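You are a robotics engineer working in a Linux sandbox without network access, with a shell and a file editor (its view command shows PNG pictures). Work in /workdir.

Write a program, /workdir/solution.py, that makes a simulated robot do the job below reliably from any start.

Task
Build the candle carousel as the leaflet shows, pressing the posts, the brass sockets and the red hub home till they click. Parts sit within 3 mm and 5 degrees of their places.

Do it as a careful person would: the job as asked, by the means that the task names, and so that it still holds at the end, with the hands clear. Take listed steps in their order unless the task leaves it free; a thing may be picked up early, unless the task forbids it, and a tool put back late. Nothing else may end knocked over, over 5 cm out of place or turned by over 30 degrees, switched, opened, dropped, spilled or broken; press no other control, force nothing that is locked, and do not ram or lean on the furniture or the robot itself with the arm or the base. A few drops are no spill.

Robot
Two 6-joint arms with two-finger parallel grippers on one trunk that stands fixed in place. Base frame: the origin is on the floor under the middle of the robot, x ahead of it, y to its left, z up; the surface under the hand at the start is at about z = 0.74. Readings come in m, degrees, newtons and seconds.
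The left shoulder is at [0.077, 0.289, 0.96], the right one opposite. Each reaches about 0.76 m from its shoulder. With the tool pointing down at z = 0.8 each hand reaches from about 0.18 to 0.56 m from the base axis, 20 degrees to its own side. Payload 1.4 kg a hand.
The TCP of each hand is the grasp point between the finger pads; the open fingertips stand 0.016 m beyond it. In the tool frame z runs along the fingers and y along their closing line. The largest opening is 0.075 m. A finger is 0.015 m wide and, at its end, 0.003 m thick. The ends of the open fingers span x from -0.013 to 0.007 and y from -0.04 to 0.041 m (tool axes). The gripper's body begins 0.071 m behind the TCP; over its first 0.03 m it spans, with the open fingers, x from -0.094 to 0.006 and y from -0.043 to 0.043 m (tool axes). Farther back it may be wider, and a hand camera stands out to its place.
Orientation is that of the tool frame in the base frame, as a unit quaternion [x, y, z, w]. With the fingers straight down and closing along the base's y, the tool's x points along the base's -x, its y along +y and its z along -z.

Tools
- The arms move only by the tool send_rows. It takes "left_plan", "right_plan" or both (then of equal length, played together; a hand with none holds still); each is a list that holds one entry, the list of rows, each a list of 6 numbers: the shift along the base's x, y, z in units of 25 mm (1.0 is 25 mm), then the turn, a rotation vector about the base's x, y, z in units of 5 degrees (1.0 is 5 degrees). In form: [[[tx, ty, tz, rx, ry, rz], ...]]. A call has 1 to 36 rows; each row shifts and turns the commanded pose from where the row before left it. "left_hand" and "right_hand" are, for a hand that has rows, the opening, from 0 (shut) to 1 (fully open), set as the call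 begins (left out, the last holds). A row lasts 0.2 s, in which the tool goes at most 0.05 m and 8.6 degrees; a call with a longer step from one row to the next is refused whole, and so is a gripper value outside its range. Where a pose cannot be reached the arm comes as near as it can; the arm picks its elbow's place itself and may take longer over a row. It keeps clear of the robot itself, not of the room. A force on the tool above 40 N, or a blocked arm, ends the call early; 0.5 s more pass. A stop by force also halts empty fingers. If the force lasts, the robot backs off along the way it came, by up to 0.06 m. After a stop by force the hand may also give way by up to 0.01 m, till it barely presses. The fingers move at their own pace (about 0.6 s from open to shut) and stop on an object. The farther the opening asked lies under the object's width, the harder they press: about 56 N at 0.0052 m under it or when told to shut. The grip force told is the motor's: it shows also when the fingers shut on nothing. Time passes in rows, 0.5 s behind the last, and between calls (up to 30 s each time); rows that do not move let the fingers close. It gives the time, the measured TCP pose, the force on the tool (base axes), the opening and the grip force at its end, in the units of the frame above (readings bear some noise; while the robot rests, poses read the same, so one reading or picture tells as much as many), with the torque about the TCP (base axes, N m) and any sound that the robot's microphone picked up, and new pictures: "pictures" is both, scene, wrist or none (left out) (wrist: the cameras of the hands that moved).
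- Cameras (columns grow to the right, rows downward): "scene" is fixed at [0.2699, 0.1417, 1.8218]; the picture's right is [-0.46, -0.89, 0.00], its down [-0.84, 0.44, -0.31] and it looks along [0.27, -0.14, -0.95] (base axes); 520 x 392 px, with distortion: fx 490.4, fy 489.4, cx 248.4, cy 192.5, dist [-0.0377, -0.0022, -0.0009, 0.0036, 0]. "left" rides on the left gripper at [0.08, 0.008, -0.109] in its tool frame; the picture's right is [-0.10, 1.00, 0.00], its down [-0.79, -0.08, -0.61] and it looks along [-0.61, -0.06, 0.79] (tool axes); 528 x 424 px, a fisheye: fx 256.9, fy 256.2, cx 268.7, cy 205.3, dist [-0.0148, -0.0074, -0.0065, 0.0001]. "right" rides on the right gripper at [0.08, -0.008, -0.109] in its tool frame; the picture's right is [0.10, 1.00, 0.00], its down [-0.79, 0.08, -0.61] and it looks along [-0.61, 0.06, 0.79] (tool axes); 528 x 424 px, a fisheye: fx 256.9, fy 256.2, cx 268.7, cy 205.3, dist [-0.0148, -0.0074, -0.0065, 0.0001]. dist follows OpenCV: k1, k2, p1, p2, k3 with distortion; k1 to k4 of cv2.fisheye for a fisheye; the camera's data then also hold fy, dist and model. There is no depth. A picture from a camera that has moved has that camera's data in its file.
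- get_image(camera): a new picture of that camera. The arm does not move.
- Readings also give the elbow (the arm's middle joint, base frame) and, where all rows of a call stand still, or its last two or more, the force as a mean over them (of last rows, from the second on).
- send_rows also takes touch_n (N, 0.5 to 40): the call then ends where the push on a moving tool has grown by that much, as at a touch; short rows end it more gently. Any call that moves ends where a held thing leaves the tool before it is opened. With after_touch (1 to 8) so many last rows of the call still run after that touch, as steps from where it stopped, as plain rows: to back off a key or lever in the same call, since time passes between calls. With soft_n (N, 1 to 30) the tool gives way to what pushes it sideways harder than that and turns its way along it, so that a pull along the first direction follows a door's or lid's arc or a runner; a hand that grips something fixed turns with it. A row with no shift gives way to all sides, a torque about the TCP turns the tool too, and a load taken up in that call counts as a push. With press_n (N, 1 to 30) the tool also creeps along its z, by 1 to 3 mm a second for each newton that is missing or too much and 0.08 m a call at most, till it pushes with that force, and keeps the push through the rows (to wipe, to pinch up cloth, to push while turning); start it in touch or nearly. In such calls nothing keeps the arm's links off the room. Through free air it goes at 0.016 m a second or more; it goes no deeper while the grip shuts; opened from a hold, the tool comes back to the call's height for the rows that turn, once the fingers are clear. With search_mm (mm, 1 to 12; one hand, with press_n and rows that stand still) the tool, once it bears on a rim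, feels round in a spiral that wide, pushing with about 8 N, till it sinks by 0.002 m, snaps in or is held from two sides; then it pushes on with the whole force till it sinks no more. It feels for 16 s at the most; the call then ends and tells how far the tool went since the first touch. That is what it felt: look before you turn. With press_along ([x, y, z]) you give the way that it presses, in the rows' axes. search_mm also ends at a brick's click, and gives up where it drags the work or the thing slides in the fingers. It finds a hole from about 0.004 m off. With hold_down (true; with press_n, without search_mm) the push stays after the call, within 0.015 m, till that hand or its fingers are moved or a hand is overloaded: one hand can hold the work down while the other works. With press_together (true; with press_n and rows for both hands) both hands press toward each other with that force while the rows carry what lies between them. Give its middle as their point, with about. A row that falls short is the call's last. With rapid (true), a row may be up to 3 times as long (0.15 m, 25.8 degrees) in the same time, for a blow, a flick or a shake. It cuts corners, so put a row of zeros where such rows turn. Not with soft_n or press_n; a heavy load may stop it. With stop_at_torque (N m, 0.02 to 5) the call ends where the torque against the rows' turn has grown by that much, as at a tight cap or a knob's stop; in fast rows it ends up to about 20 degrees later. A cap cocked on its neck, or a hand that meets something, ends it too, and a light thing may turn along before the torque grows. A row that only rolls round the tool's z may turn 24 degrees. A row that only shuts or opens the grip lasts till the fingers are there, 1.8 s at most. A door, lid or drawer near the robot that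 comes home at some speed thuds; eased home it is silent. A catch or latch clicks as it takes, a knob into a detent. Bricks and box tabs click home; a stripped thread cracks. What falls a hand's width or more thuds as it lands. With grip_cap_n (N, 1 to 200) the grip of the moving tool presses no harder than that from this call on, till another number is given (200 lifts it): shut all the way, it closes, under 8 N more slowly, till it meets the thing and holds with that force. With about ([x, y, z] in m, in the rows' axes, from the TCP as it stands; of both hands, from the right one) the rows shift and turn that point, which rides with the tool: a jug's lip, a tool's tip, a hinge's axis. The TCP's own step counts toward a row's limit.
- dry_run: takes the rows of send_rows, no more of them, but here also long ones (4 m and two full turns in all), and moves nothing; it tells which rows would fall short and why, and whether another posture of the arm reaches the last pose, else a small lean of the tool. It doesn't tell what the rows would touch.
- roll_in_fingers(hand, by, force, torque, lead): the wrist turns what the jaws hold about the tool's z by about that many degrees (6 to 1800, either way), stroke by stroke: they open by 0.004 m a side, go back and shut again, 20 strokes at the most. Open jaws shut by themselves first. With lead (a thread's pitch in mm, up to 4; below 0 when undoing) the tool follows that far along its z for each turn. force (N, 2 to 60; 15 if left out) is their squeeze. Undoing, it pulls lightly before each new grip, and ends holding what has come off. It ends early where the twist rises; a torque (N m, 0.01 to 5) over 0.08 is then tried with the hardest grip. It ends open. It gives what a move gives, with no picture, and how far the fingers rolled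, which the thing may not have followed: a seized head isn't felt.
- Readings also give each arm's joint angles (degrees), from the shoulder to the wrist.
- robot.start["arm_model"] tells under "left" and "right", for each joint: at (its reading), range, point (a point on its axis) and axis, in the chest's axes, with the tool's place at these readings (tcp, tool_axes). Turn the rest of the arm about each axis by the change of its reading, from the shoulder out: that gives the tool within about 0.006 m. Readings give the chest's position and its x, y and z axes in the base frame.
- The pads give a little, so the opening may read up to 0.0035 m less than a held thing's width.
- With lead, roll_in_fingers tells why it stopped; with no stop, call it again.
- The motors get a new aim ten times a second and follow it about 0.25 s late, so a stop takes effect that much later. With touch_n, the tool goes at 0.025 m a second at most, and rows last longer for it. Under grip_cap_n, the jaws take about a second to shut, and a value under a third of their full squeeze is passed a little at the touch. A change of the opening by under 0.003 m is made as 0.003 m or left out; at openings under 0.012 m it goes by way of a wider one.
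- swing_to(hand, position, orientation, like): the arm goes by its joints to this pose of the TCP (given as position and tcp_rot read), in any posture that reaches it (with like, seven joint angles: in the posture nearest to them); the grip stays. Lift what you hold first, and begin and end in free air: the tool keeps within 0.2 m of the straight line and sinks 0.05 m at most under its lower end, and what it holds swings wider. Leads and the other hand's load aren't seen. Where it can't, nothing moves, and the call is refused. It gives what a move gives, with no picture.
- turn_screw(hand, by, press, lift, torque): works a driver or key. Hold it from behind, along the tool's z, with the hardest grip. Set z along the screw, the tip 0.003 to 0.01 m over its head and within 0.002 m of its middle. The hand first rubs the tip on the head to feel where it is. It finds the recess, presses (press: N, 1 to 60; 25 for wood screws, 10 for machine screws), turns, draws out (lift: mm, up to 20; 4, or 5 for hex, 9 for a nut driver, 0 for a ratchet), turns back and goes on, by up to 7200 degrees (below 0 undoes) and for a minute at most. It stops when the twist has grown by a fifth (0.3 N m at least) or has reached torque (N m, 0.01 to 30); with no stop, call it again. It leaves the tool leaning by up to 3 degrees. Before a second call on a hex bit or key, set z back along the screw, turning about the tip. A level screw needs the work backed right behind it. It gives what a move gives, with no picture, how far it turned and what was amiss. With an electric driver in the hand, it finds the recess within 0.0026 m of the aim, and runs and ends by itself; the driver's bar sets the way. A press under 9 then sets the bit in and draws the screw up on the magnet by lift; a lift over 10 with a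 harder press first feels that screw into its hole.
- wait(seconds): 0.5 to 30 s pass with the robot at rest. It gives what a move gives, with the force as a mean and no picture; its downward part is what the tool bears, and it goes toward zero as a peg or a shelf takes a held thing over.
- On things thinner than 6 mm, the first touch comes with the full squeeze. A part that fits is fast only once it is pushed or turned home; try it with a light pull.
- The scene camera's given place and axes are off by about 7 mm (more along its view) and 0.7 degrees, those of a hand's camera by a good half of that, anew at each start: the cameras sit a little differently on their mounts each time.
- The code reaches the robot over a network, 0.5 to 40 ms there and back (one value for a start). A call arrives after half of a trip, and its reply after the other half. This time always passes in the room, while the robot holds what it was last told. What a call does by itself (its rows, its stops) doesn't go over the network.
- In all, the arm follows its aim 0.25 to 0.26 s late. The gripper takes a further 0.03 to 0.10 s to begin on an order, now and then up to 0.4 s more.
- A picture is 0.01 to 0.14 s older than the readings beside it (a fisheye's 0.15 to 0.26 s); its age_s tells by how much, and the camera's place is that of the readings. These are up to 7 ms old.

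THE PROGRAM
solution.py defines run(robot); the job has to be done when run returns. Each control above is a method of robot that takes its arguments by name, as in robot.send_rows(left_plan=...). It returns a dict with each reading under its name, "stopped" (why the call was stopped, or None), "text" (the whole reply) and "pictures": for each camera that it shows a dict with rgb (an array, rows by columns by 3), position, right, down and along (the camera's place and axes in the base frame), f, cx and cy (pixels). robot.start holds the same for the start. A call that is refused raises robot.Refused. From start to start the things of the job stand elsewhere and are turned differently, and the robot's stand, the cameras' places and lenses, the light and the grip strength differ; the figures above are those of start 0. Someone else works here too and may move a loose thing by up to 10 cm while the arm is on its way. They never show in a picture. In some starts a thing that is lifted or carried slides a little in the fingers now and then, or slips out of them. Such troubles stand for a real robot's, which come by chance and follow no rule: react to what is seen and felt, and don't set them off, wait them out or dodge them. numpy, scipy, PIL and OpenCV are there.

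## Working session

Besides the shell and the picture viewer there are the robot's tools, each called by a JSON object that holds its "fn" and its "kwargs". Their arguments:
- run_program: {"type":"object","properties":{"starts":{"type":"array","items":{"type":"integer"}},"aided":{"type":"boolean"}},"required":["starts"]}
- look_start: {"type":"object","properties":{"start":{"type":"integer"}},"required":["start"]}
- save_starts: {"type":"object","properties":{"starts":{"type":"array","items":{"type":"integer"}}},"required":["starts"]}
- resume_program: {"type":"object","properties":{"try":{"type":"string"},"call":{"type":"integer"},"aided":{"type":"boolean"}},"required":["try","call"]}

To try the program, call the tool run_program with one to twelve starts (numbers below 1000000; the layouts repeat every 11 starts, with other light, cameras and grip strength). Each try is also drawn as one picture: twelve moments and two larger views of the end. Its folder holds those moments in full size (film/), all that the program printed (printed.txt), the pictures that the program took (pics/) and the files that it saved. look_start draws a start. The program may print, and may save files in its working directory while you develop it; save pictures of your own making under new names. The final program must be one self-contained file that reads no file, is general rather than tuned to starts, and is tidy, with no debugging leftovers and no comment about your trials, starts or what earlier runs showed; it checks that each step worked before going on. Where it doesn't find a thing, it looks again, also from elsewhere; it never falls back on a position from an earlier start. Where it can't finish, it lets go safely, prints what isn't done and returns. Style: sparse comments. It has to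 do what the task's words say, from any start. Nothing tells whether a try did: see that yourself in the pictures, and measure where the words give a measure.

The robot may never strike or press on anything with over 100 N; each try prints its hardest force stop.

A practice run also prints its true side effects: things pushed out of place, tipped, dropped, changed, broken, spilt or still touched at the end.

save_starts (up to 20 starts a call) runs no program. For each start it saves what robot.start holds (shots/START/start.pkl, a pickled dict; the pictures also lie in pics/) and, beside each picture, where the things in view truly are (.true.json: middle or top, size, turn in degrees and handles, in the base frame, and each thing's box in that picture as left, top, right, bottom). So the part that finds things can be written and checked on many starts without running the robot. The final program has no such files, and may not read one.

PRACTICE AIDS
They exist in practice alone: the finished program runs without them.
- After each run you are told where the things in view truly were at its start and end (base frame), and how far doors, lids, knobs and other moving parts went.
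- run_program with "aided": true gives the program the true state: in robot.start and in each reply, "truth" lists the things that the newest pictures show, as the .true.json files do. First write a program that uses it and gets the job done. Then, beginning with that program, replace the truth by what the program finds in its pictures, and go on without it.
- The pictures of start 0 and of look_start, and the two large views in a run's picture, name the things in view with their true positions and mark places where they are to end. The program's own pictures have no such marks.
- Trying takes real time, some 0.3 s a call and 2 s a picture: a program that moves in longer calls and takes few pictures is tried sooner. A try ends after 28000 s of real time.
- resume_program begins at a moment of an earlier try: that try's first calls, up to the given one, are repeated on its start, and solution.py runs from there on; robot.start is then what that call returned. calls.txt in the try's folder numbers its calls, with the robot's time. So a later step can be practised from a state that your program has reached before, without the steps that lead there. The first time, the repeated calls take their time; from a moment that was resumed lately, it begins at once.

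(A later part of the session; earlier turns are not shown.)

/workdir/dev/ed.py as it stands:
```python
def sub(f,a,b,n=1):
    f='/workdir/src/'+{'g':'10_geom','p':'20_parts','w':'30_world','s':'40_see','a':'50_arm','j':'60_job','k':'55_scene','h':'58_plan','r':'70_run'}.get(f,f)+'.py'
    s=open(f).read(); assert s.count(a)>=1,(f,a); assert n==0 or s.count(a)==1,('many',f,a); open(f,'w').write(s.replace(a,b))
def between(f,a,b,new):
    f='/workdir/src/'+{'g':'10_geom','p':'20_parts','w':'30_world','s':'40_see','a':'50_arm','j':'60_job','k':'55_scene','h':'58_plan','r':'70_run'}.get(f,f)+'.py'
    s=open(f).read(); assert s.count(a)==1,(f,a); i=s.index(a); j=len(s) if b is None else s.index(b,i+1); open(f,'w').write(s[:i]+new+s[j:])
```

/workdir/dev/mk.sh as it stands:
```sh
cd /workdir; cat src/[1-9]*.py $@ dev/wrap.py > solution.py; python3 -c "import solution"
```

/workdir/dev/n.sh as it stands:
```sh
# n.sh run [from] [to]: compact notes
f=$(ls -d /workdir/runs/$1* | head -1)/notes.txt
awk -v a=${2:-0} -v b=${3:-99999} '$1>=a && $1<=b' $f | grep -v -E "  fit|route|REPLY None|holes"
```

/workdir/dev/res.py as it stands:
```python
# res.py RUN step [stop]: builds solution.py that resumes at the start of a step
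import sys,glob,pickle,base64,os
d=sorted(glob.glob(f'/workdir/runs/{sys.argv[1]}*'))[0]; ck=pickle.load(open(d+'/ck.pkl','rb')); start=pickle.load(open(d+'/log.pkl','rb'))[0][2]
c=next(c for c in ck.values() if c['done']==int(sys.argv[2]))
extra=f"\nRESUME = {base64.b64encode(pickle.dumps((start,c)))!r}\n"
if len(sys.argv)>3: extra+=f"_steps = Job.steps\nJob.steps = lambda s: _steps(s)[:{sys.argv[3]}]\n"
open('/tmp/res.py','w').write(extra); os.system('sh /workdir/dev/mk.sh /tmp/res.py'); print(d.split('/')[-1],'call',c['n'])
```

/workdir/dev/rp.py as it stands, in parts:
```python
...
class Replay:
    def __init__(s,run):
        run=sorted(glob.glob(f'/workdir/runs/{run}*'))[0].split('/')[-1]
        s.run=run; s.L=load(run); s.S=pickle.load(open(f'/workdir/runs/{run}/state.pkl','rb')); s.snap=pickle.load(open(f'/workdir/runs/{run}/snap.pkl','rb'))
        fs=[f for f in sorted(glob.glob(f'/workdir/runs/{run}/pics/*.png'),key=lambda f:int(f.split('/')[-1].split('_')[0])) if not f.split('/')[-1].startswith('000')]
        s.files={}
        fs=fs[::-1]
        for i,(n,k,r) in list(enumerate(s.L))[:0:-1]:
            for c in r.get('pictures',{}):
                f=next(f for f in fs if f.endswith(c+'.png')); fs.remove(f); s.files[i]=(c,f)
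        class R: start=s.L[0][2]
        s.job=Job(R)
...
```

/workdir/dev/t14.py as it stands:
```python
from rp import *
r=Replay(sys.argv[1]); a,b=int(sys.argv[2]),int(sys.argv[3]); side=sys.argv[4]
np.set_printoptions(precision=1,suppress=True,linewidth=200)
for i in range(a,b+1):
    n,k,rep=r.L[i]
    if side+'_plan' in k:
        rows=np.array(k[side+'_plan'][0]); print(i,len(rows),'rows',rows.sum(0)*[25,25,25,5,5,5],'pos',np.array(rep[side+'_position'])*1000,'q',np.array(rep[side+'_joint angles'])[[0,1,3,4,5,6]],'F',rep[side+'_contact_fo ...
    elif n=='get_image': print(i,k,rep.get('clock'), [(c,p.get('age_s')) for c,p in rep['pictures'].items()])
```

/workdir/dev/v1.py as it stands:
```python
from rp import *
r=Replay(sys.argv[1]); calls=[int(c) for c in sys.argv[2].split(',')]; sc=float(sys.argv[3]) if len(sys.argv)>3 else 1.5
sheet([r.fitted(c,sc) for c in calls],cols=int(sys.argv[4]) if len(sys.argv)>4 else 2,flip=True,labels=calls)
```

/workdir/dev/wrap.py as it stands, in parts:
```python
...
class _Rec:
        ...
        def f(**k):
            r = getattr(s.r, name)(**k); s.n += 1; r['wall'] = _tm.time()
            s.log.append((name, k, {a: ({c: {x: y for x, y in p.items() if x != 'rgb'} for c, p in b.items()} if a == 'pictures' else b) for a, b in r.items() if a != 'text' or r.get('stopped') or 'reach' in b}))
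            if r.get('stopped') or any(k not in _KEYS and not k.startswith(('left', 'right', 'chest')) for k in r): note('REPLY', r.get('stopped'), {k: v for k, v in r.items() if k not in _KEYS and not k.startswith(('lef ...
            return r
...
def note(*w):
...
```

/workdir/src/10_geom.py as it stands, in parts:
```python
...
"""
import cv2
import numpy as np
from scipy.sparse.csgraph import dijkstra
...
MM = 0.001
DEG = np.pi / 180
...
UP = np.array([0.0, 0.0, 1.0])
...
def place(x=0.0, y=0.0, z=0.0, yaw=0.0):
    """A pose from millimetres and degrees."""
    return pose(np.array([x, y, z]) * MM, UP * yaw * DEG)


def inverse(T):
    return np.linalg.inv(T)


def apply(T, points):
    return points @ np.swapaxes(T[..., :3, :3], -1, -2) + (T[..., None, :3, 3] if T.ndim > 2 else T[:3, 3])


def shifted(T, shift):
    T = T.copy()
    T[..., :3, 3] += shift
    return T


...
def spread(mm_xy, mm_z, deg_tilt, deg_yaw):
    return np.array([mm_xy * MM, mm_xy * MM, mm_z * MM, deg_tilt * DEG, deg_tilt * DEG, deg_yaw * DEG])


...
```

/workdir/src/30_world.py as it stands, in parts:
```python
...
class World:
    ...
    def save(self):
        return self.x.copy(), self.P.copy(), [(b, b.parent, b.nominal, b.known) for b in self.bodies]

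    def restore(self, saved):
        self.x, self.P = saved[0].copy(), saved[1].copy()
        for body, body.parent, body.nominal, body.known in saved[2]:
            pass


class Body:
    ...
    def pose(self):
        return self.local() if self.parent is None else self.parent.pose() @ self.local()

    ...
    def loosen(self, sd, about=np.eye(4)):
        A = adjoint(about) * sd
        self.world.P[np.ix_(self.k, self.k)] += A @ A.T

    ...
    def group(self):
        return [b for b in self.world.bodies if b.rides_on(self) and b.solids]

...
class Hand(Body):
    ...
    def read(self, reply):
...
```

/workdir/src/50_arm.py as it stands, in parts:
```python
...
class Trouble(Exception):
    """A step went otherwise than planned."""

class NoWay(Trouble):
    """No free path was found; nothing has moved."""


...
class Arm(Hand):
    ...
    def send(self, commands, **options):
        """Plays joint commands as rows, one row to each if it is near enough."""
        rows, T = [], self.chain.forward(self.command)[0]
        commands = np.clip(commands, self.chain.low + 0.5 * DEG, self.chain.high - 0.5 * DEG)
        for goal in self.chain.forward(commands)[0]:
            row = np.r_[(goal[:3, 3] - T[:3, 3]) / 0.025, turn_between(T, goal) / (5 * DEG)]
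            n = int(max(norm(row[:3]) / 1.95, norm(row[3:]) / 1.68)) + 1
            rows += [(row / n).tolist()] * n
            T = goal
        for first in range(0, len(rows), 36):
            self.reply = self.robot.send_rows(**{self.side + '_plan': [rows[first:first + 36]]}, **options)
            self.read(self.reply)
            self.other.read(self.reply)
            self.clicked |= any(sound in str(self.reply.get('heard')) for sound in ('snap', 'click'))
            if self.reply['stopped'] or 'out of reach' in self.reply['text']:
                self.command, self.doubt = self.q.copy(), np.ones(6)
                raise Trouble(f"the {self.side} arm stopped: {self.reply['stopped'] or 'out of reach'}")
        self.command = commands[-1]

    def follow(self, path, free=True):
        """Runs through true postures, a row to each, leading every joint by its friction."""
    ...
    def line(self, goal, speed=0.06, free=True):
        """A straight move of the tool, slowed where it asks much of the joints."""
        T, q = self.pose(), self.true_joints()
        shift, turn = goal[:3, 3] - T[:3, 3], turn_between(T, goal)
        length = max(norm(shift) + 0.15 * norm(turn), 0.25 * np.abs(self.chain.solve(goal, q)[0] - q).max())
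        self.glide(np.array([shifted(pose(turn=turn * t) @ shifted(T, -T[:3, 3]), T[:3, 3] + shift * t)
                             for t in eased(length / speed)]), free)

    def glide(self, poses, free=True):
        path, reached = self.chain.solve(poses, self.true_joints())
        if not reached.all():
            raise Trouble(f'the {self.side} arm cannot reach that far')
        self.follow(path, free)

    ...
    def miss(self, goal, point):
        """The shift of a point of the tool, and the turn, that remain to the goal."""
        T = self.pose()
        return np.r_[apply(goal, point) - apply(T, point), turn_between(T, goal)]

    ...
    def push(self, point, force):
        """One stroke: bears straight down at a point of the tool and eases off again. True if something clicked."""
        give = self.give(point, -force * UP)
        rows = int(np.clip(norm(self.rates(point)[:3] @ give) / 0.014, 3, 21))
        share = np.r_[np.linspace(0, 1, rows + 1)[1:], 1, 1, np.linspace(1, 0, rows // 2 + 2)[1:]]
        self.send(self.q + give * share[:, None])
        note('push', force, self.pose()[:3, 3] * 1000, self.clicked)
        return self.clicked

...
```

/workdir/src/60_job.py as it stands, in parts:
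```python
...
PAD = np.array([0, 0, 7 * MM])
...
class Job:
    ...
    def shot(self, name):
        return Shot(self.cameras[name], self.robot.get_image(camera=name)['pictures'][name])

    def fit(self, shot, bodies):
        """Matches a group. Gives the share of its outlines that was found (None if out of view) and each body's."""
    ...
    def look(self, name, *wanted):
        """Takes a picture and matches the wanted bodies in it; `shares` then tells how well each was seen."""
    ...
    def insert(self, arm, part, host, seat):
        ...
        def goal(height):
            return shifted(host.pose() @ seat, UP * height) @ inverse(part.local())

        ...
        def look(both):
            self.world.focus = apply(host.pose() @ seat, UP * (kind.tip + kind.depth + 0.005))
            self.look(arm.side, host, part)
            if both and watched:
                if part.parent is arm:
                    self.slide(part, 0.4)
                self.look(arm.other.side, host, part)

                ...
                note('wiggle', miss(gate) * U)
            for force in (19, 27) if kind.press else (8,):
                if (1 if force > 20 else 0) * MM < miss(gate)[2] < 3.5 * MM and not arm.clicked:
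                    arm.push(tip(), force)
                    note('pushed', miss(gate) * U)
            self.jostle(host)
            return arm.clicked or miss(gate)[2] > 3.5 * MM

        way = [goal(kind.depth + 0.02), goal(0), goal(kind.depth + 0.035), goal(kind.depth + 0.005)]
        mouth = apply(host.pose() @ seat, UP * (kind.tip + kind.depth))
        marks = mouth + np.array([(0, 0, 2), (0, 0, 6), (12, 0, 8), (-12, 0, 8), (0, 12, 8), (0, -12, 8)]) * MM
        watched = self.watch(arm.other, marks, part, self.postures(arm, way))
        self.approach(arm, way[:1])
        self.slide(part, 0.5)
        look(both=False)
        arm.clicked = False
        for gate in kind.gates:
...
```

```bash
cd /workdir/dev; export OMP_NUM_THREADS=1; python3 - <<'E'
from ed import *
sub('a','''class NoWay(Trouble):''','''class Blocked(Trouble):
    """The arm met more resistance than the robot allows."""


class NoWay(Trouble):''')
sub('a','''                raise Trouble(f"the {self.side} arm stopped: {self.reply['stopped'] or 'out of reach'}")''','''                why = self.reply['stopped'] or 'out of reach'
                raise (Blocked if 'blocked' in why or 'force' in why else Trouble)(f'the {self.side} arm stopped: {why}')''')
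sub('a','''        self.send(self.q + give * share[:, None])
''','''        with suppress(Blocked):
            self.send(self.q + give * share[:, None])
''')
sub('g','import cv2\n','from contextlib import suppress\n\nimport cv2\n')
E
python3 res.py 019_start4 9
```

```text
019_start4 call 399
```

```bash
cd /workdir/runs/019_start4; wc -l calls.txt; sed -n '1,2p;398,401p' calls.txt | cut -c1-150
```

```text
431 calls.txt
1 4.1 s send_rows
2 7.4 s send_rows
398 596.1 s get_image
399 596.6 s get_image
400 598.5 s send_rows
401 599.2 s send_rows
```

{"fn": "resume_program", "kwargs": {"try": "019_start4", "call": 399, "aided": true}}

```text
start 4: the program ran to its end; ended at 968 s after 238 calls; force stops 0; side effects: carousel vane block was pushed out of place; carousel vane5 is still touched; picture: runs/020_start4/film.png
truly, at the start (base frame, m): carousel base middle [0.471, -0.027, 0.765], turned -90.0 degrees; turntable middle [0.576, 0.164, 0.825], turned -87.0 degrees; fir tree middle [0.565, -0.228, 0.785], turned 0.0 degrees; small candle middle [0.618, -0.352, 0.782], turned 0.0 degrees; fir tree middle [0.565, -0.278, 0.785], turned 0.0 degrees; small candle middle [0.618, -0.402, 0.782], turned 0.0 degrees; fir tree middle [0.566, -0.328, 0.785], turned 0.0 degrees; small candle middle [0.618, -0.452, 0.782], turned 0.0 degrees; cross bar middle [0.402, -0.26, 0.746], turned -110.0 degrees; vane middle [0.397, 0.414, 0.766], turned 5.0 degrees; vane middle [0.401, 0.369, 0.766], turned 5.0 degrees; vane middle [0.405, 0.324, 0.766], turned 5.0 degrees; vane middle [0.408, 0.279, 0.766], turned 5.0 degrees; vane middle [0.412, 0.235, 0.766], turned 5.0 degrees; vane middle [0.416, 0.19, 0.766], turned 5.0 degrees; turned post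 middle [0.617, -0.252, 0.828], turned 0.0 degrees
truly, at the end (base frame, m): carousel base middle [0.471, -0.027, 0.765], turned -90.0 degrees; turntable middle [0.472, -0.027, 0.853], turned 69.0 degrees; fir tree middle [0.506, -0.041, 0.802], turned 139.0 degrees; small candle middle [0.561, -0.027, 0.804], turned 84.0 degrees; fir tree middle [0.442, -0.051, 0.803], turned 105.0 degrees; small candle middle [0.419, 0.047, 0.804], turned 54.0 degrees; fir tree middle [0.466, 0.009, 0.803], turned 4.0 degrees; small candle middle [0.418, -0.1, 0.804], turned 35.0 degrees; cross bar middle [0.472, -0.027, 0.9], turned -90.0 degrees; vane middle [0.652, 0.124, 0.952], turned -34.0 degrees; vane middle [0.627, 0.086, 0.955], turned -34.0 degrees; vane middle [0.603, 0.049, 0.959], turned -34.0 degrees; vane middle [0.578, 0.011, 0.962], turned -34.0 degrees; vane middle [0.553, -0.026, 0.966], turned -34.0 degrees; vane middle [0.528, -0.064, 0.975], turned -34.0 degrees; turned post middle [0.471, -0.105, 0.83], turned 20.0 degrees
look < look < line_up < insert < fit_part <run_path>.Trouble: the base is not where it was
cpu 59 calls 637
```

```bash
cd /workdir/dev; export OMP_NUM_THREADS=1; sh n.sh 020 | grep -v "hover"
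```

```text
399 STEP 9 socket cpu 1 wall 78
399 plan socket 5 10.2 8.96
409 grip miss [0.54 0.33 -0.48 0.12 0.08 0.14]
411 width 0.0192 57.1
413 in hand [-0.23 0.26 0.10 0.25 0.44 0.03] 0.848
413 aim [9.0]
413 watch 2.54 24 247
422 aligned [-0.09 -0.06 0.70 0.40 -0.89 0.02] -4.07
423 dip [0.5 0.5 2.3 0.6 -1.0 -0.1]
424 wiggle [0.2 0.3 2.9 0.6 -1.0 -0.0]
425 push 19 [410.4 -91.4 788.8] False
425 pushed [0.2 0.3 5.1 0.6 -1.0 -0.0]
426 down [-0.2 1.4 -4.2 0.1 0.1 0.2]
427 push 19 [410.2 -92.6 784.6] True
427 seated [-0.17 1.35 -1.45 0.16 -0.11 0.26] [-0.3 0.1 0.0 0.9 1.9 -0.0]
432 placed socket [-0.2 0.3 1.7 -0.8 -1.6 0.0] 0.374 [414.8 -90.5 762.1]
432 STEP 10 candle cpu 10 wall 156
432 plan candle 15 20.8 18.4
445 grip miss [-0.03 -0.47 0.73 -0.13 -0.22 -0.26]
447 width 0.0126 57
449 in hand [-2.3 -0.1 0.2 -0.1 1.2 -0.0] 0.902
449 aim [17.8]
449 watch 2.17 6 2042
460 aligned [0.29 0.32 0.70 0.55 -1.07 0.10] -5.15
461 dip [-0.15 0.15 -0.87 0.49 -0.92 0.10]
462 wiggle [0.8 2.1 10.6 1.1 -1.5 0.3]
463 down [0.18 1.19 -1.34 0.30 0.09 0.20]
464 seated [0.35 1.27 -0.79 0.34 -0.01 0.20] [-1.6 -0.0 -0.1 0.1 1.4 -0.0]
469 placed candle [-0.4 -0.1 1.5 -0.2 -1.5 -0.0] 0.872 [555.3 -13.4 765.6]
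469 STEP 11 candle cpu 18 wall 219
469 plan candle 17 20.8 20.8
480 grip miss [0.19 -0.12 0.59 -0.14 0.01 0.10]
482 width 0.0127 57
484 in hand [-1.7 -0.1 0.1 -0.4 0.2 0.0] 0.903
484 aim [20.8]
484 watch 2.62 74 2221
496 aligned [-0.36 0.11 0.70 0.50 -0.89 0.03] -5.2
497 dip [-2.0 -1.5 -0.7 0.1 -0.5 0.0]
498 wiggle [-2.9 -2.4 -1.3 -0.1 -0.3 0.0]
505 aligned [0.13 0.35 0.70 1.22 -1.20 0.00] -4.82
506 dip [1.0 1.1 4.5 1.5 -1.5 -0.0]
507 down [0.69 0.65 -0.15 0.15 -0.10 -0.04]
507 seated [0.69 0.65 -0.15 0.15 -0.10 -0.04] [-0.33 -0.26 -0.62 -0.07 1.45 -0.18]
512 placed candle [-0.2 -0.2 1.7 -0.8 1.5 -0.0] 0.83 [411.9 57.0 767.1]
512 STEP 12 candle cpu 31 wall 303
512 plan candle 14 20.8 20.4
527 grip miss [0.43 -0.35 0.23 0.56 -0.33 0.14]
529 width 0.0127 57.1
531 in hand [-1.39 0.17 0.95 0.06 0.81 -0.01] 0.888
531 aim [20.3]
531 watch 2.44 24 0
545 aligned [0.28 0.22 0.70 0.56 -1.24 0.19] -1.43
546 dip [-1.5 -0.9 0.4 0.4 -0.9 0.2]
547 wiggle [-2.1 -1.2 0.1 0.3 -0.8 0.2]
548 push 8 [411.4 -90.7 836.2] False
548 pushed [-2.2 -1.3 -0.1 0.3 -0.7 0.2]
553 aligned [0.28 0.10 0.70 0.55 -0.76 0.02] -2.29
554 dip [1.8 1.1 6.1 0.9 -1.3 0.0]
555 down [1.16 0.58 1.08 0.24 -0.26 -0.01]
555 seated [1.16 0.58 1.08 0.24 -0.26 -0.01] [0.16 -0.24 -0.71 -0.12 0.68 -0.10]
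560 placed candle [-0.13 0.20 1.31 -0.33 0.47 -0.00] 0.895 [414.2 -90.3 767.8]
560 STEP 13 hub cpu 42 wall 384
560 plan hub 1 5.77 20.8
569 grip miss [0.88 -0.10 -0.42 -0.28 -0.22 -0.17]
571 width 0.0569 57
573 in hand [0.37 0.02 0.49 -0.30 0.13 -0.21] 0.844
573 aim [20.8]
573 watch 1.56 57 689
598 aligned [-0.33 0.02 0.70 -0.28 -0.34 0.34] -4.68
599 dip [-0.08 -0.41 0.99 -0.23 -0.44 0.33]
600 wiggle [1.2 -1.3 10.4 -0.9 -1.5 0.3]
601 down [-1.3 0.1 -2.1 0.0 0.4 -0.1]
602 push 19 [464.6 -14.0 938.0] False
603 push 25 [464.3 -13.1 936.7] True
603 seated [-0.41 -1.27 0.23 -0.13 0.06 -0.12] [-0.01 0.09 0.48 -0.05 -0.00 0.52]
608 placed hub [-0.09 -0.11 -0.49 0.03 -0.46 0.24] 0.809 [466.8 -16.7 917.3]
608 STEP 14 vane cpu 49 wall 482
608 present [-13.6 -73.6 -133.6 166.4 106.4 46.4]
608 plan vane 2 2.76 6.2
621 grip miss [-0.30 0.36 -0.69 -0.16 0.12 0.07]
623 width 0.0091 56.9
625 in hand [0.8 -0.1 1.9 -0.2 0.1 0.0] 0.439
625 aim [6.9]
625 watch 2.95 86 0
```

View /workdir/runs/020_start4/film.png

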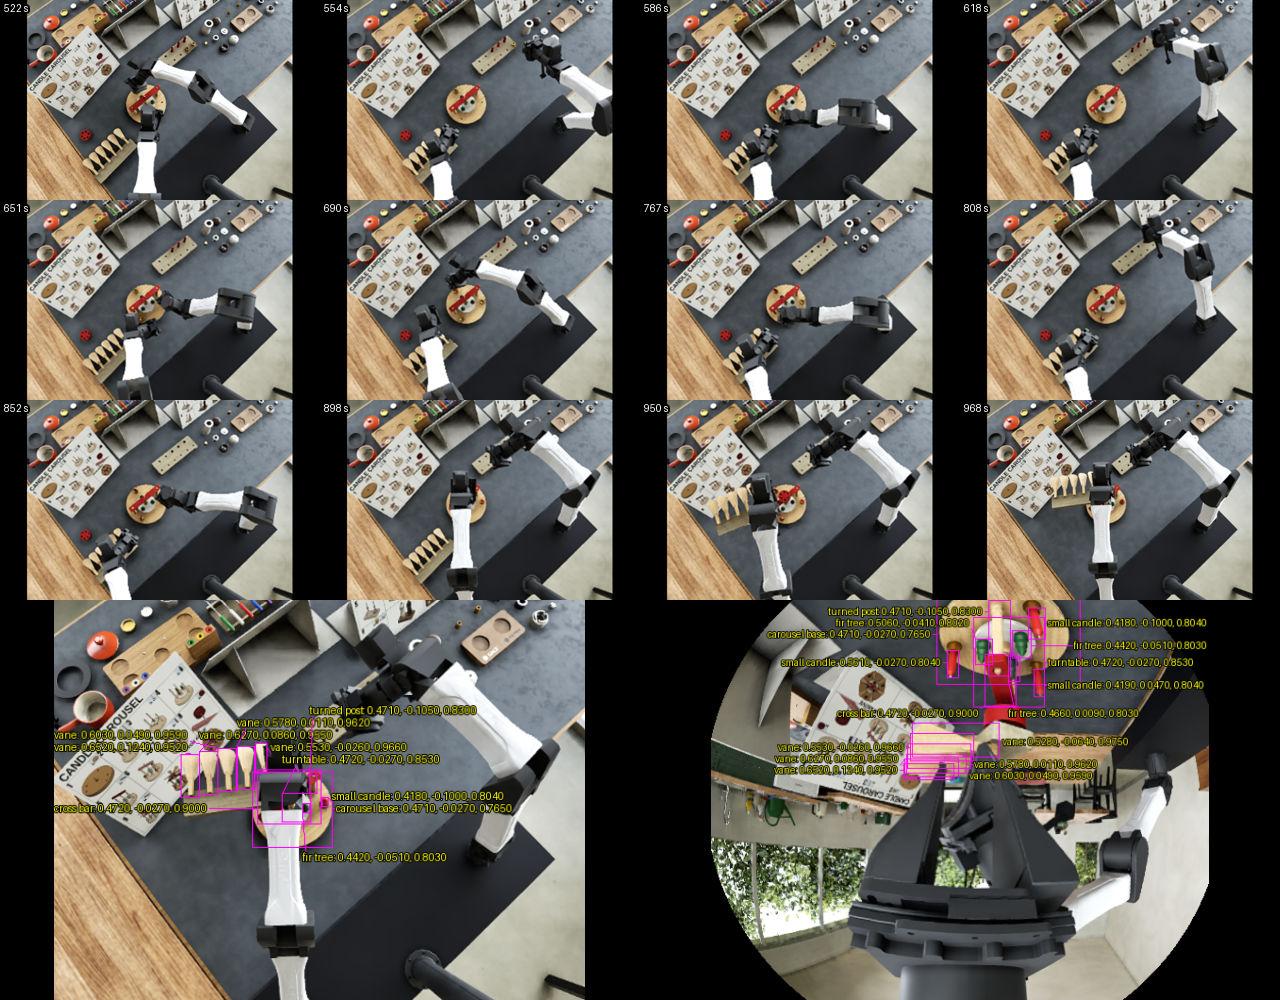

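```bash
cd /workdir/dev; export OMP_NUM_THREADS=1; python3 - <<'E'
s=open('rp.py').read()
s=s.replace("""                f=next(f for f in fs if f.endswith(c+'.png')); fs.remove(f); s.files[i]=(c,f)""","""                f=next((f for f in fs if f.endswith(c+'.png')),None)
                if f: fs.remove(f); s.files[i]=(c,f)""")
open('rp.py','w').write(s)
E
awk '$1>=608 && $1<=626' ../runs/020_start4/notes.txt | grep fit | cut -c1-160; python3 t14.py 020 612 626 left; python3 v1.py 020 618,620,625,607; python3 - <<'E'
from rp import *
r=Replay('020')
for i in (620,625):
    print(i,[(t['centre'],t['yaw'],t['tilt']) for t in r.L[i][2].get('truth',[]) if 'vane' in t['name']])
E
```

```text
608   fit right base:0.90/66 turn:0.67/70 hub:0.81/108 bar:0.68/52 post:0.60/30 post:0.50/10 cand:0.92/19 cand:0.91/18 cand:0.92/20 tree:0.84/25 tree:0.81/29 tr
613   fit left rack:0.85/70 vane:0.80/58 vane:0.83/66 vane:0.84/63 vane:0.84/56 vane:0.70/48 vane:0.49/48 s3.9
615   fit left rack:0.87/67 vane:0.79/57 vane:0.82/68 vane:0.85/67 vane:0.80/55 vane:0.61/44 vane:0.34/39 s2.1
615   fit left rack:0.87/67 vane:0.78/57 vane:0.82/69 vane:0.85/67 vane:0.80/55 vane:0.61/44 s2.1
617   fit left rack:0.85/64 vane:0.76/53 vane:0.83/51 vane:0.83/66 vane:0.69/53 vane:0.41/35 vane:0.22/27 s2.5
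617   fit left rack:0.85/64 vane:0.76/53 vane:0.83/51 vane:0.83/66 vane:0.69/53 vane:0.41/35 s2.5
625   fit left vane:0.44/39 s1.6
625   fit left vane:0.42/39 s0.7
612 15 rows [ -25.4  136.1 -199.8   -1.    -2.2   46.8] pos [367.1 181.1 842.5] q [ 24.7   5.6 134.8  10.8 103.4  25.3] F [3.6, -2.6, -1.2] t 931.3 
613 {'camera': 'left'} None [('left', 0.163)]
614 6 rows [  1.7  -0.8 -46.7   0.4   3.1  -2.8] pos [377.4 182.2 810.1] q [ 23.9  12.7 135.9   2.4 103.2  23.8] F [-1.0, -1.9, 3.2] t 933.4 
615 {'camera': 'left'} None [('left', 0.169)]
616 7 rows [ -1.5  -0.9 -21.5   0.   -0.5   1.6] pos [376.  181.7 787.8] q [ 24.   16.7 137.9  -3.8 103.4  24.3] F [0.4, -0.1, 3.1] t 935.7 
617 {'camera': 'left'} None [('left', 0.175)]
618 3 rows [ 6.2 -2.7  9.6 -0.  -1.1 -0.9] pos [377.3 180.1 786.3] q [ 24.2  17.2 138.   -4.6 103.2  24.2] F [0.0, -0.6, -1.9] t 937.3 
619 3 rows [ 0.1 -0.4 -0.4  0.  -0.2 -0.2] pos [375.  180.9 787.7] q [ 24.2  16.5 138.6  -4.6 103.2  24.2] F [-1.2, 0.3, 0.3] t 938.4 
620 3 rows [-0.4 -0.   0.5 -0.1 -0.2 -0. ] pos [377.9 179.6 787.6] q [ 24.2  16.9 138.1  -4.7 103.2  24.2] F [2.5, -1.3, -0.2] t 939.5 
621 3 rows [ 0.5 -0.2 -0.1  0.   0.1  0. ] pos [376.4 180.4 787.3] q [ 24.2  16.9 138.1  -4.4 103.2  24.2] F [1.0, -0.3, -0.8] t 940.6 
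622 1 rows [0.1 0.1 0.5 0.  0.  0. ] pos [376.4 180.4 787.4] q [ 24.2  16.9 138.1  -4.3 103.2  24.2] F [1.3, -0.2, -1.7] t 941.3 
623 1 rows [ 0.  0.  0. -0. -0. -0.] pos [376.4 180.5 787.4] q [ 24.2  16.9 138.1  -4.3 103.3  24.2] F [1.9, -0.5, 0.3] t 942.2 
624 9 rows [ 5.2 -1.7 43.6 -0.4 -1.1  0.1] pos [372.9 181.3 816.9] q [ 24.2  10.9 136.    4.4 103.1  24.3] F [1.2, 0.3, -6.7] t 944.6 
625 {'camera': 'left'} None [('left', 0.18)]
626 16 rows [  89.7 -139.7  268.7   -2.3   -2.8  -26. ] pos [ 472.3   41.2 1100.9] q [32.4 35.4 33.2 75.1 93.7 11.3] F [-6.3, 3.6, -8.4] t 949.5 
620 [([0.397, 0.414, 0.766], 5.0, 2), ([0.401, 0.369, 0.766], 5.0, 2), ([0.405, 0.324, 0.766], 5.0, 2), ([0.408, 0.279, 0.766], 5.0, 2), ([0.412, 0.235, 0.766], 5.0, 2), ([0.416, 0.19, 0.766], 5.0, 2)]
625 [([0.395, 0.414, 0.777], 4.0, 5), ([0.399, 0.369, 0.781], 4.0, 5), ([0.402, 0.325, 0.784], 4.0, 5), ([0.405, 0.28, 0.787], 4.0, 5), ([0.409, 0.235, 0.791], 4.0, 5), ([0.412, 0.19, 0.795], 5.0, 3)]Traceback (most recent call last):
  File "/workdir/dev/v1.py", line 3, in <module>
    sheet([r.fitted(c,sc) for c in calls],cols=int(sys.argv[4]) if len(sys.argv)>4 else 2,flip=True,labels=calls)
           ~~~~~~~~^^^^^^
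  File "/workdir/dev/rp.py", line 30, in fitted
    im=cv2.resize(s.rgb(call),None,fx=scale,fy=scale,interpolation=cv2.INTER_CUBIC)
                  ~~~~~^^^^^^
  File "/workdir/dev/rp.py", line 15, in rgb
    def rgb(s,call): return np.array(Image.open(s.files[call][1]).convert('RGB'))
                                                ~~~~~~~^^^^^^
KeyError: 618
```

```bash
cd /workdir/dev; export OMP_NUM_THREADS=1; python3 v1.py 020 613,617,625,607
```

```text
(no output)
```

View /workdir/view/a.png

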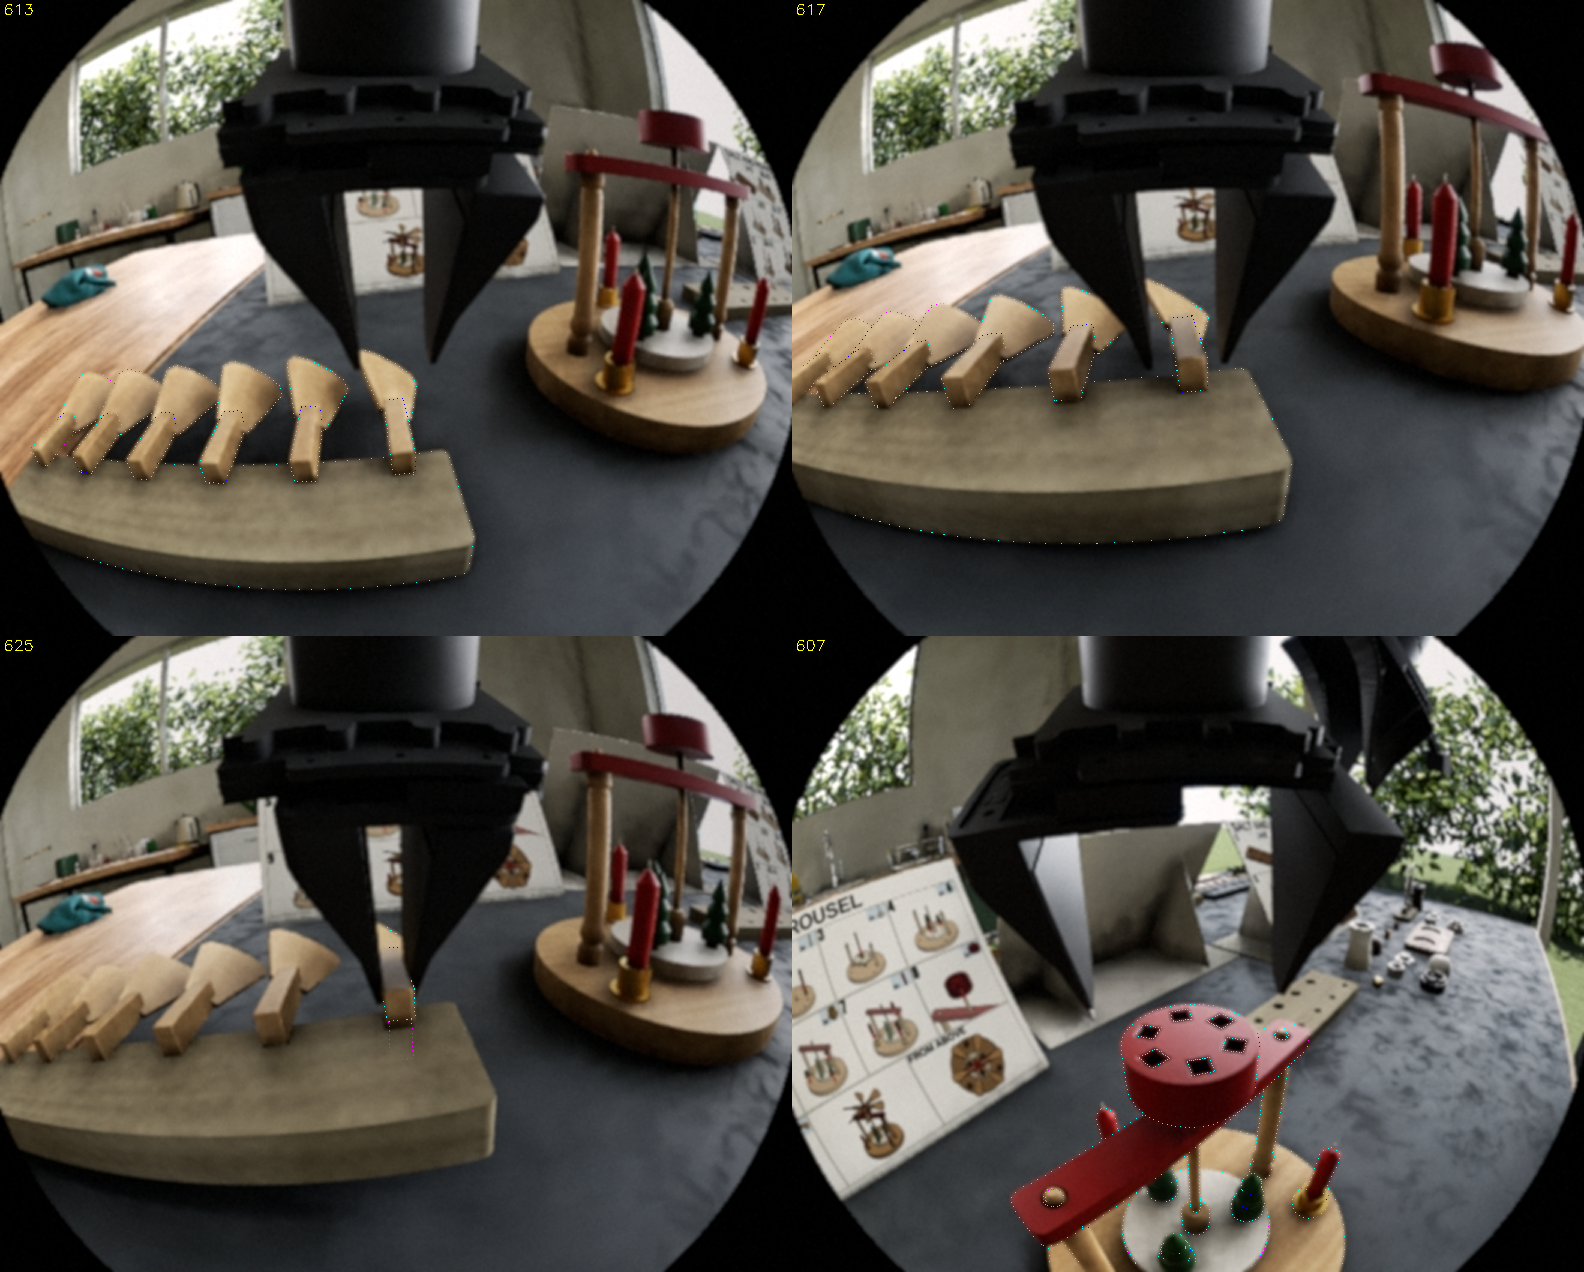

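```bash
cd /workdir/dev; export OMP_NUM_THREADS=1; python3 - <<'E'
from ed import *
between('j','    def lift(self, arm, part):','    def jostle','''    def draw_vane(self, arm, part):
        """Eases a vane's peg out of the rack. A drooping vane jams there, so its blade is raised first."""
        rack, start, peg = self.things['rack'], arm.pose(), part.pose() @ place(z=-8)
        for tilt in (3, 4.5, 2, 3.5, 5.5):
            upright = peg @ pose(turn=(0, -tilt * DEG, 0)) @ inverse(peg) @ start
            arm.line(shifted(upright, UP * MM), 0.01, free=False)
            arm.line(shifted(upright, UP * 0.013), 0.015, free=False)
            saved, spot = self.world.save(), apply(inverse(rack.pose()), peg[:3, 3])
            rack.loosen(spread(3, 4, 2, 2))
            self.fit(self.shot(arm.side), rack.group())
            rise = apply(rack.pose(), spot)[2] - peg[2, 3]
            self.world.restore(saved)
            note('drawn', tilt, rise * 1000, arm.miss(upright, PAD) * U)
            if rise < 4 * MM:
                return
            arm.line(start, 0.015, free=False)
        raise Trouble('the vane sticks in the rack')

    def lift(self, arm, part):
        height = arm.pose()[2, 3] + 0.032
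        if part.kind == 'vane':
            self.draw_vane(arm, part)
        arm.line(shifted(arm.pose(), UP * (height - arm.pose()[2, 3])), 0.03, free=False)
        self.look(arm.side, part)
        note('in hand', self.world.x[part.k] * U, self.shares.get(part))

''')
E
python3 res.py 020_start4 14
```

```text
020_start4 call 608
```

{"fn": "resume_program", "kwargs": {"try": "020_start4", "call": 608, "aided": true}}

```text
start 4: the program ran to its end; ended at 953 s after 22 calls; force stops 0; side effects: carousel vane5 is still touched; picture: runs/021_start4/film.png
truly, at the start (base frame, m): carousel base middle [0.471, -0.027, 0.765], turned -90.0 degrees; turntable middle [0.576, 0.164, 0.825], turned -87.0 degrees; fir tree middle [0.565, -0.228, 0.785], turned 0.0 degrees; small candle middle [0.618, -0.352, 0.782], turned 0.0 degrees; fir tree middle [0.565, -0.278, 0.785], turned 0.0 degrees; small candle middle [0.618, -0.402, 0.782], turned 0.0 degrees; fir tree middle [0.566, -0.328, 0.785], turned 0.0 degrees; small candle middle [0.618, -0.452, 0.782], turned 0.0 degrees; cross bar middle [0.402, -0.26, 0.746], turned -110.0 degrees; vane middle [0.397, 0.414, 0.766], turned 5.0 degrees; vane middle [0.401, 0.369, 0.766], turned 5.0 degrees; vane middle [0.405, 0.324, 0.766], turned 5.0 degrees; vane middle [0.408, 0.279, 0.766], turned 5.0 degrees; vane middle [0.412, 0.235, 0.766], turned 5.0 degrees; vane middle [0.416, 0.19, 0.766], turned 5.0 degrees; turned post middle [0.617, -0.252, 0.828], turned 0.0 degrees
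truly, at the end (base frame, m): carousel base middle [0.471, -0.027, 0.765], turned -90.0 degrees; turntable middle [0.471, -0.027, 0.853], turned 84.0 degrees; fir tree middle [0.508, -0.031, 0.802], turned 155.0 degrees; small candle middle [0.561, -0.027, 0.804], turned 84.0 degrees; fir tree middle [0.45, -0.058, 0.802], turned 120.0 degrees; small candle middle [0.419, 0.047, 0.804], turned 54.0 degrees; fir tree middle [0.456, 0.006, 0.802], turned 20.0 degrees; small candle middle [0.418, -0.1, 0.804], turned 35.0 degrees; cross bar middle [0.471, -0.027, 0.9], turned -90.0 degrees; vane middle [0.397, 0.414, 0.766], turned 5.0 degrees; vane middle [0.401, 0.369, 0.766], turned 5.0 degrees; vane middle [0.405, 0.324, 0.766], turned 5.0 degrees; vane middle [0.409, 0.279, 0.766], turned 5.0 degrees; vane middle [0.413, 0.234, 0.766], turned 5.0 degrees; vane middle [0.418, 0.189, 0.802], turned 5.0 degrees; turned post middle [0.47, -0.105, 0.83], turned 20.0 degrees
postures < insert < fit_part < _fp < build <run_path>.Trouble: the left arm cannot reach that far
cpu 4 calls 630
```

```bash
cd /workdir/dev; export OMP_NUM_THREADS=1; sh n.sh 021; python3 t14.py 021 622 630 left
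```

```text
608 STEP 14 vane cpu 1 wall 266
608 present [-13.6 -73.6 -133.6 166.4 106.4 46.4]
608 plan vane 2 2.76 6.2
623 grip miss [-0.65 -0.09 -0.48 -0.01 -0.01 -0.24]
625 width 0.009 57
628 drawn 3 1.41 [-0.3 0.2 -14.2 -0.1 -0.5 -0.1]
630 in hand [1.24 -0.03 1.20 0.06 0.11 0.19] 0.856
630 aim [6.5]
622 3 rows [ 0.2  0.4 -0.2 -0.   0.  -0. ] pos [377.2 180.8 787.9] q [ 23.9  16.8 137.9  -4.1 103.   24.3] F [-1.0, 0.9, -0.7] t 942.9 
623 3 rows [ 0.   0.2  0.1 -0.  -0.   0. ] pos [377.  181.4 787.2] q [ 23.9  17.  137.9  -4.1 103.   24.3] F [-1.7, 0.9, -1.0] t 944.0 
624 1 rows [ 0.5  0.3  0.2  0.  -0.1  0.1] pos [377.  181.1 787.3] q [ 23.9  17.  137.9  -4.2 103.   24.3] F [0.0, 0.6, -0.4] t 944.8 
625 1 rows [ 0.  0.  0. -0. -0.  0.] pos [377.1 181.8 787.3] q [ 23.8  16.9 137.9  -4.1 103.1  24.3] F [-1.1, -0.5, -0.7] t 945.7 
626 13 rows [-0.2 -1.8  8.2 -0.1 -5.   1. ] pos [375.5 180.4 790.9] q [ 24.8  15.2 140.7  -7.8 104.5  24.9] F [4.0, -0.1, -2.1] t 948.8 
627 7 rows [ 4.4 -0.4 17.3  1.5  0.5 -1.7] pos [375.8 180.3 802.6] q [ 25.   13.1 139.4  -3.8 104.8  24.6] F [0.6, 1.1, -4.5] t 950.7 
628 {'camera': 'left'} None [('left', 0.167)]
629 6 rows [-0.2 -0.9 18.4 -1.5  0.9  0.9] pos [377.5 179.9 822.5] q [ 24.9   9.5 137.6   1.2 104.7  24.6] F [1.3, -1.0, -3.3] t 953.1 
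630 {'camera': 'left'} None [('left', 0.184)]
```

```bash
cd /workdir/dev; export OMP_NUM_THREADS=1; python3 - <<'E'
from ed import *
sub('j','''way = [goal(kind.depth + 0.02), goal(0), goal(kind.depth + 0.035), goal(kind.depth + 0.005)]''','''way = [goal(kind.depth + 0.015), goal(0), goal(max(kind.depth + 0.015, 0.032)), goal(kind.depth + 0.005)]''')
sub('a','''        if not reached.all():
            raise Trouble(f'the {self.side} arm cannot reach that far')
        self.follow(path, free)''','''        reached = np.cumprod(reached & (path[:, 2] > 12 * DEG)) > 0
        if reached.mean() < 0.5:
            raise Trouble(f'the {self.side} arm cannot reach that far')
        self.follow(path[reached], free)''')
E
python3 res.py 020_start4 14
```

```text
020_start4 call 608
```

{"fn": "resume_program", "kwargs": {"try": "020_start4", "call": 608, "aided": true}}

```text
start 4: the program ran to its end; ended at 1140 s after 128 calls; force stops 0; side effects: carousel vane4 is still touched; picture: runs/022_start4/film.png
truly, at the start (base frame, m): carousel base middle [0.471, -0.027, 0.765], turned -90.0 degrees; turntable middle [0.576, 0.164, 0.825], turned -87.0 degrees; fir tree middle [0.565, -0.228, 0.785], turned 0.0 degrees; small candle middle [0.618, -0.352, 0.782], turned 0.0 degrees; fir tree middle [0.565, -0.278, 0.785], turned 0.0 degrees; small candle middle [0.618, -0.402, 0.782], turned 0.0 degrees; fir tree middle [0.566, -0.328, 0.785], turned 0.0 degrees; small candle middle [0.618, -0.452, 0.782], turned 0.0 degrees; cross bar middle [0.402, -0.26, 0.746], turned -110.0 degrees; vane middle [0.397, 0.414, 0.766], turned 5.0 degrees; vane middle [0.401, 0.369, 0.766], turned 5.0 degrees; vane middle [0.405, 0.324, 0.766], turned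 5.0 degrees; vane middle [0.408, 0.279, 0.766], turned 5.0 degrees; vane middle [0.412, 0.235, 0.766], turned 5.0 degrees; vane middle [0.416, 0.19, 0.766], turned 5.0 degrees; turned post middle [0.617, -0.252, 0.828], turned 0.0 degrees
truly, at the end (base frame, m): carousel base middle [0.471, -0.027, 0.765], turned -90.0 degrees; turntable middle [0.471, -0.028, 0.853], turned 129.0 degrees; fir tree middle [0.5, -0.004, 0.803], turned -160.0 degrees; small candle middle [0.561, -0.027, 0.804], turned 84.0 degrees; fir tree middle [0.477, -0.064, 0.802], turned 165.0 degrees; small candle middle [0.419, 0.047, 0.804], turned 54.0 degrees; fir tree middle [0.437, -0.014, 0.803], turned 65.0 degrees; small candle middle [0.418, -0.1, 0.804], turned 35.0 degrees; cross bar middle [0.471, -0.028, 0.9], turned -90.0 degrees; vane middle [0.397, 0.414, 0.766], turned 5.0 degrees; vane middle [0.401, 0.369, 0.766], turned 5.0 degrees; vane middle [0.405, 0.324, 0.766], turned 5.0 degrees; vane middle [0.409, 0.279, 0.766], turned 5.0 degrees; vane middle [0.523, -0.084, 0.965], turned -48.0 degrees; vane middle [0.538, -0.016, 0.947], turned 11.0 degrees; turned post middle [0.47, -0.105, 0.83], turned 20.0 degrees
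glide < line < insert < fit_part < _fp <run_path>.Trouble: the left arm cannot reach that far
cpu 31 calls 736
```

```bash
cd /workdir/dev; export OMP_NUM_THREADS=1; sh n.sh 022 | cut -c1-130; python3 t14.py 022 728 736 left;
```

```text
608 STEP 14 vane cpu 1 wall 1
608 present [-13.6 -73.6 -133.6 166.4 106.4 46.4]
608 plan vane 2 2.76 6.2
622 grip miss [0.74 -0.43 0.05 -0.36 -0.03 -0.06]
624 width 0.0091 57.2
627 drawn 3 1.52 [-0.7 0.4 -15.1 -0.1 0.1 0.1]
629 in hand [1.15 -0.16 1.37 -0.17 0.34 0.22] 0.86
629 aim [6.1]
629 watch 2.95 89 0
635 hover [0.8 -0.8 3.1 -0.9 -0.8 0.4] 0.976
638 hover [0.1 -0.0 1.7 -0.4 -0.3 0.1] 0.0781
642 hover [1.02 -0.99 -0.88 -0.64 -0.52 0.15] 1.47
645 hover [0.1 -0.2 -2.3 -0.5 -0.3 -0.2] 0.417
645 aligned [0.21 -0.28 0.70 -0.67 -0.53 -0.18] -1.62
646 dip [-1.6 0.8 0.9 -0.5 -0.3 -0.2]
647 wiggle [-1.9 2.3 -0.4 -0.1 -0.3 -0.1]
651 hover [1.2 0.5 -4.9 -0.2 -0.3 0.5] 1.41
654 hover [-0.5 1.0 -5.0 -0.2 -0.0 0.4] 0.972
656 aligned [0.16 -0.12 0.70 -0.68 -0.59 0.37] -4.57
657 dip [-0.6 0.6 3.3 -0.6 -0.7 0.4]
658 push 8 [490.6 -32.3 965.1] False
658 pushed [2.0 -1.7 9.5 -1.3 -1.5 0.4]
659 down [-0.3 -0.1 -1.6 0.2 0.1 -0.2]
660 seated [-0.69 0.16 -0.43 0.24 0.10 -0.18] [0.15 0.12 1.03 0.39 -0.23 -0.42]
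665 placed vane [-0.1 0.2 2.5 2.4 2.9 -0.7] 0.759 [484.0 -28.0 943.8]
665 STEP 15 vane cpu 16 wall 131
665 present [-74.2 -134.2 165.8 105.8 45.8]
665 spin 45.8 68.2 22.5 3.56
670 shifted base 0.239 0.536
678 spun [-0.00 0.28 0.22 0.21 -0.11 0.99]
678 present [-120.7 179.3 119.3 59.3 -0.7]
678 plan vane 2 -0.767 5.32
691 grip miss [0.82 -0.09 0.21 -0.30 -0.23 0.00]
693 width 0.009 57
696 drawn 3 1.49 [-0.7 -0.2 -15.0 0.2 0.4 -0.1]
698 in hand [1.06 -0.02 0.71 0.23 0.08 0.19] 0.846
698 aim [4.4]
698 watch 2.75 89 1281
705 hover [-1.7 -0.3 -6.9 -0.3 0.0 0.1] 1.6
713 hover [0.9 -0.8 -53.2 1.7 2.3 0.6] 2.4
717 hover [-0.32 0.67 -0.45 0.17 -0.25 0.27] 0.734
720 hover [-0.1 0.1 -2.2 -0.2 -0.5 0.1] 0.231
720 aligned [-0.05 0.08 0.70 -0.32 -0.73 0.11] -1.47
721 dip [-2.7 2.4 2.0 0.0 -0.4 0.2]
722 wiggle [-3.3 4.6 0.8 0.5 -0.4 0.4]
723 push 8 [493.6 -42.6 988.1] False
723 pushed [-6.1 6.7 -11.7 1.6 1.0 0.4]
727 hover [-1.0 0.2 -3.2 0.0 -0.4 -0.0] 0.941
734 aligned [-7.0 4.8 0.7 -0.4 -1.4 0.1] -59.5
735 dip [-9.2 6.2 -0.2 0.3 -0.5 0.0]
736 wiggle [-8.8 8.2 -1.5 0.8 -0.7 0.3]
728 3 rows [ -3.   -1.6 -14.5   0.4   2.7  -1. ] pos [492.6 -53.8 996.3] q [37.7 48.1 37.  59.5 82.6 -8.4] F [-6.4, 4.5, -3.8] t 1121.3 
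729 3 rows [-0.1 -0.1  4.3 -0.4 -0.3 -0.1] pos [492.6 -53.5 998.8] q [37.7 48.1 36.5 59.9 82.6 -8.4] F [-4.8, 3.6, -4.6] t 1122.4 
730 3 rows [ 0.   0.3  2.5 -0.1 -0.1  0. ] pos [ 493.   -54.3 1006.5] q [37.7 48.  35.1 60.6 82.6 -8.4] F [-2.4, 2.2, -1.3] t 1123.6 
731 3 rows [-0.2 -0.4  7.4 -0.4 -0.5 -0. ] pos [ 492.8  -53.9 1020. ] q [37.7 47.7 33.  61.8 82.6 -8.4] F [-8.0, 5.4, -3.7] t 1124.7 
732 3 rows [-0.2  0.4 13.4 -0.7 -1.   0. ] pos [ 492.   -52.8 1030.8] q [37.7 47.4 31.2 62.9 82.6 -8.4] F [-6.7, 4.8, -3.0] t 1125.8 
733 3 rows [-0.8  1.1 10.8 -0.5 -0.7  0. ] pos [ 491.5  -52.4 1040.7] q [37.7 47.2 29.6 63.8 82.6 -8.4] F [-4.7, 4.1, -3.6] t 1126.9 
734 3 rows [-0.5  0.4  9.9 -0.6 -0.8  0. ] pos [ 490.7  -51.5 1049.3] q [37.7 47.  28.3 64.6 82.6 -8.4] F [-5.8, 4.0, -4.0] t 1128.0 
735 36 rows [  6.8  -5.  -74.7   4.6   6.    0. ] pos [500.3 -58.6 988.1] q [37.6 54.3 27.1 64.  82.5 -8.4] F [5.2, -3.5, 7.8] t 1135.8 
736 18 rows [ 4.  -2.7 18.6 -2.3 -1.9  1. ] pos [499.8 -60.3 989.4] q [37.6 55.  25.5 64.8 81.9 -8.4] F [-0.2, -0.1, 0.4] t 1139.9 
```

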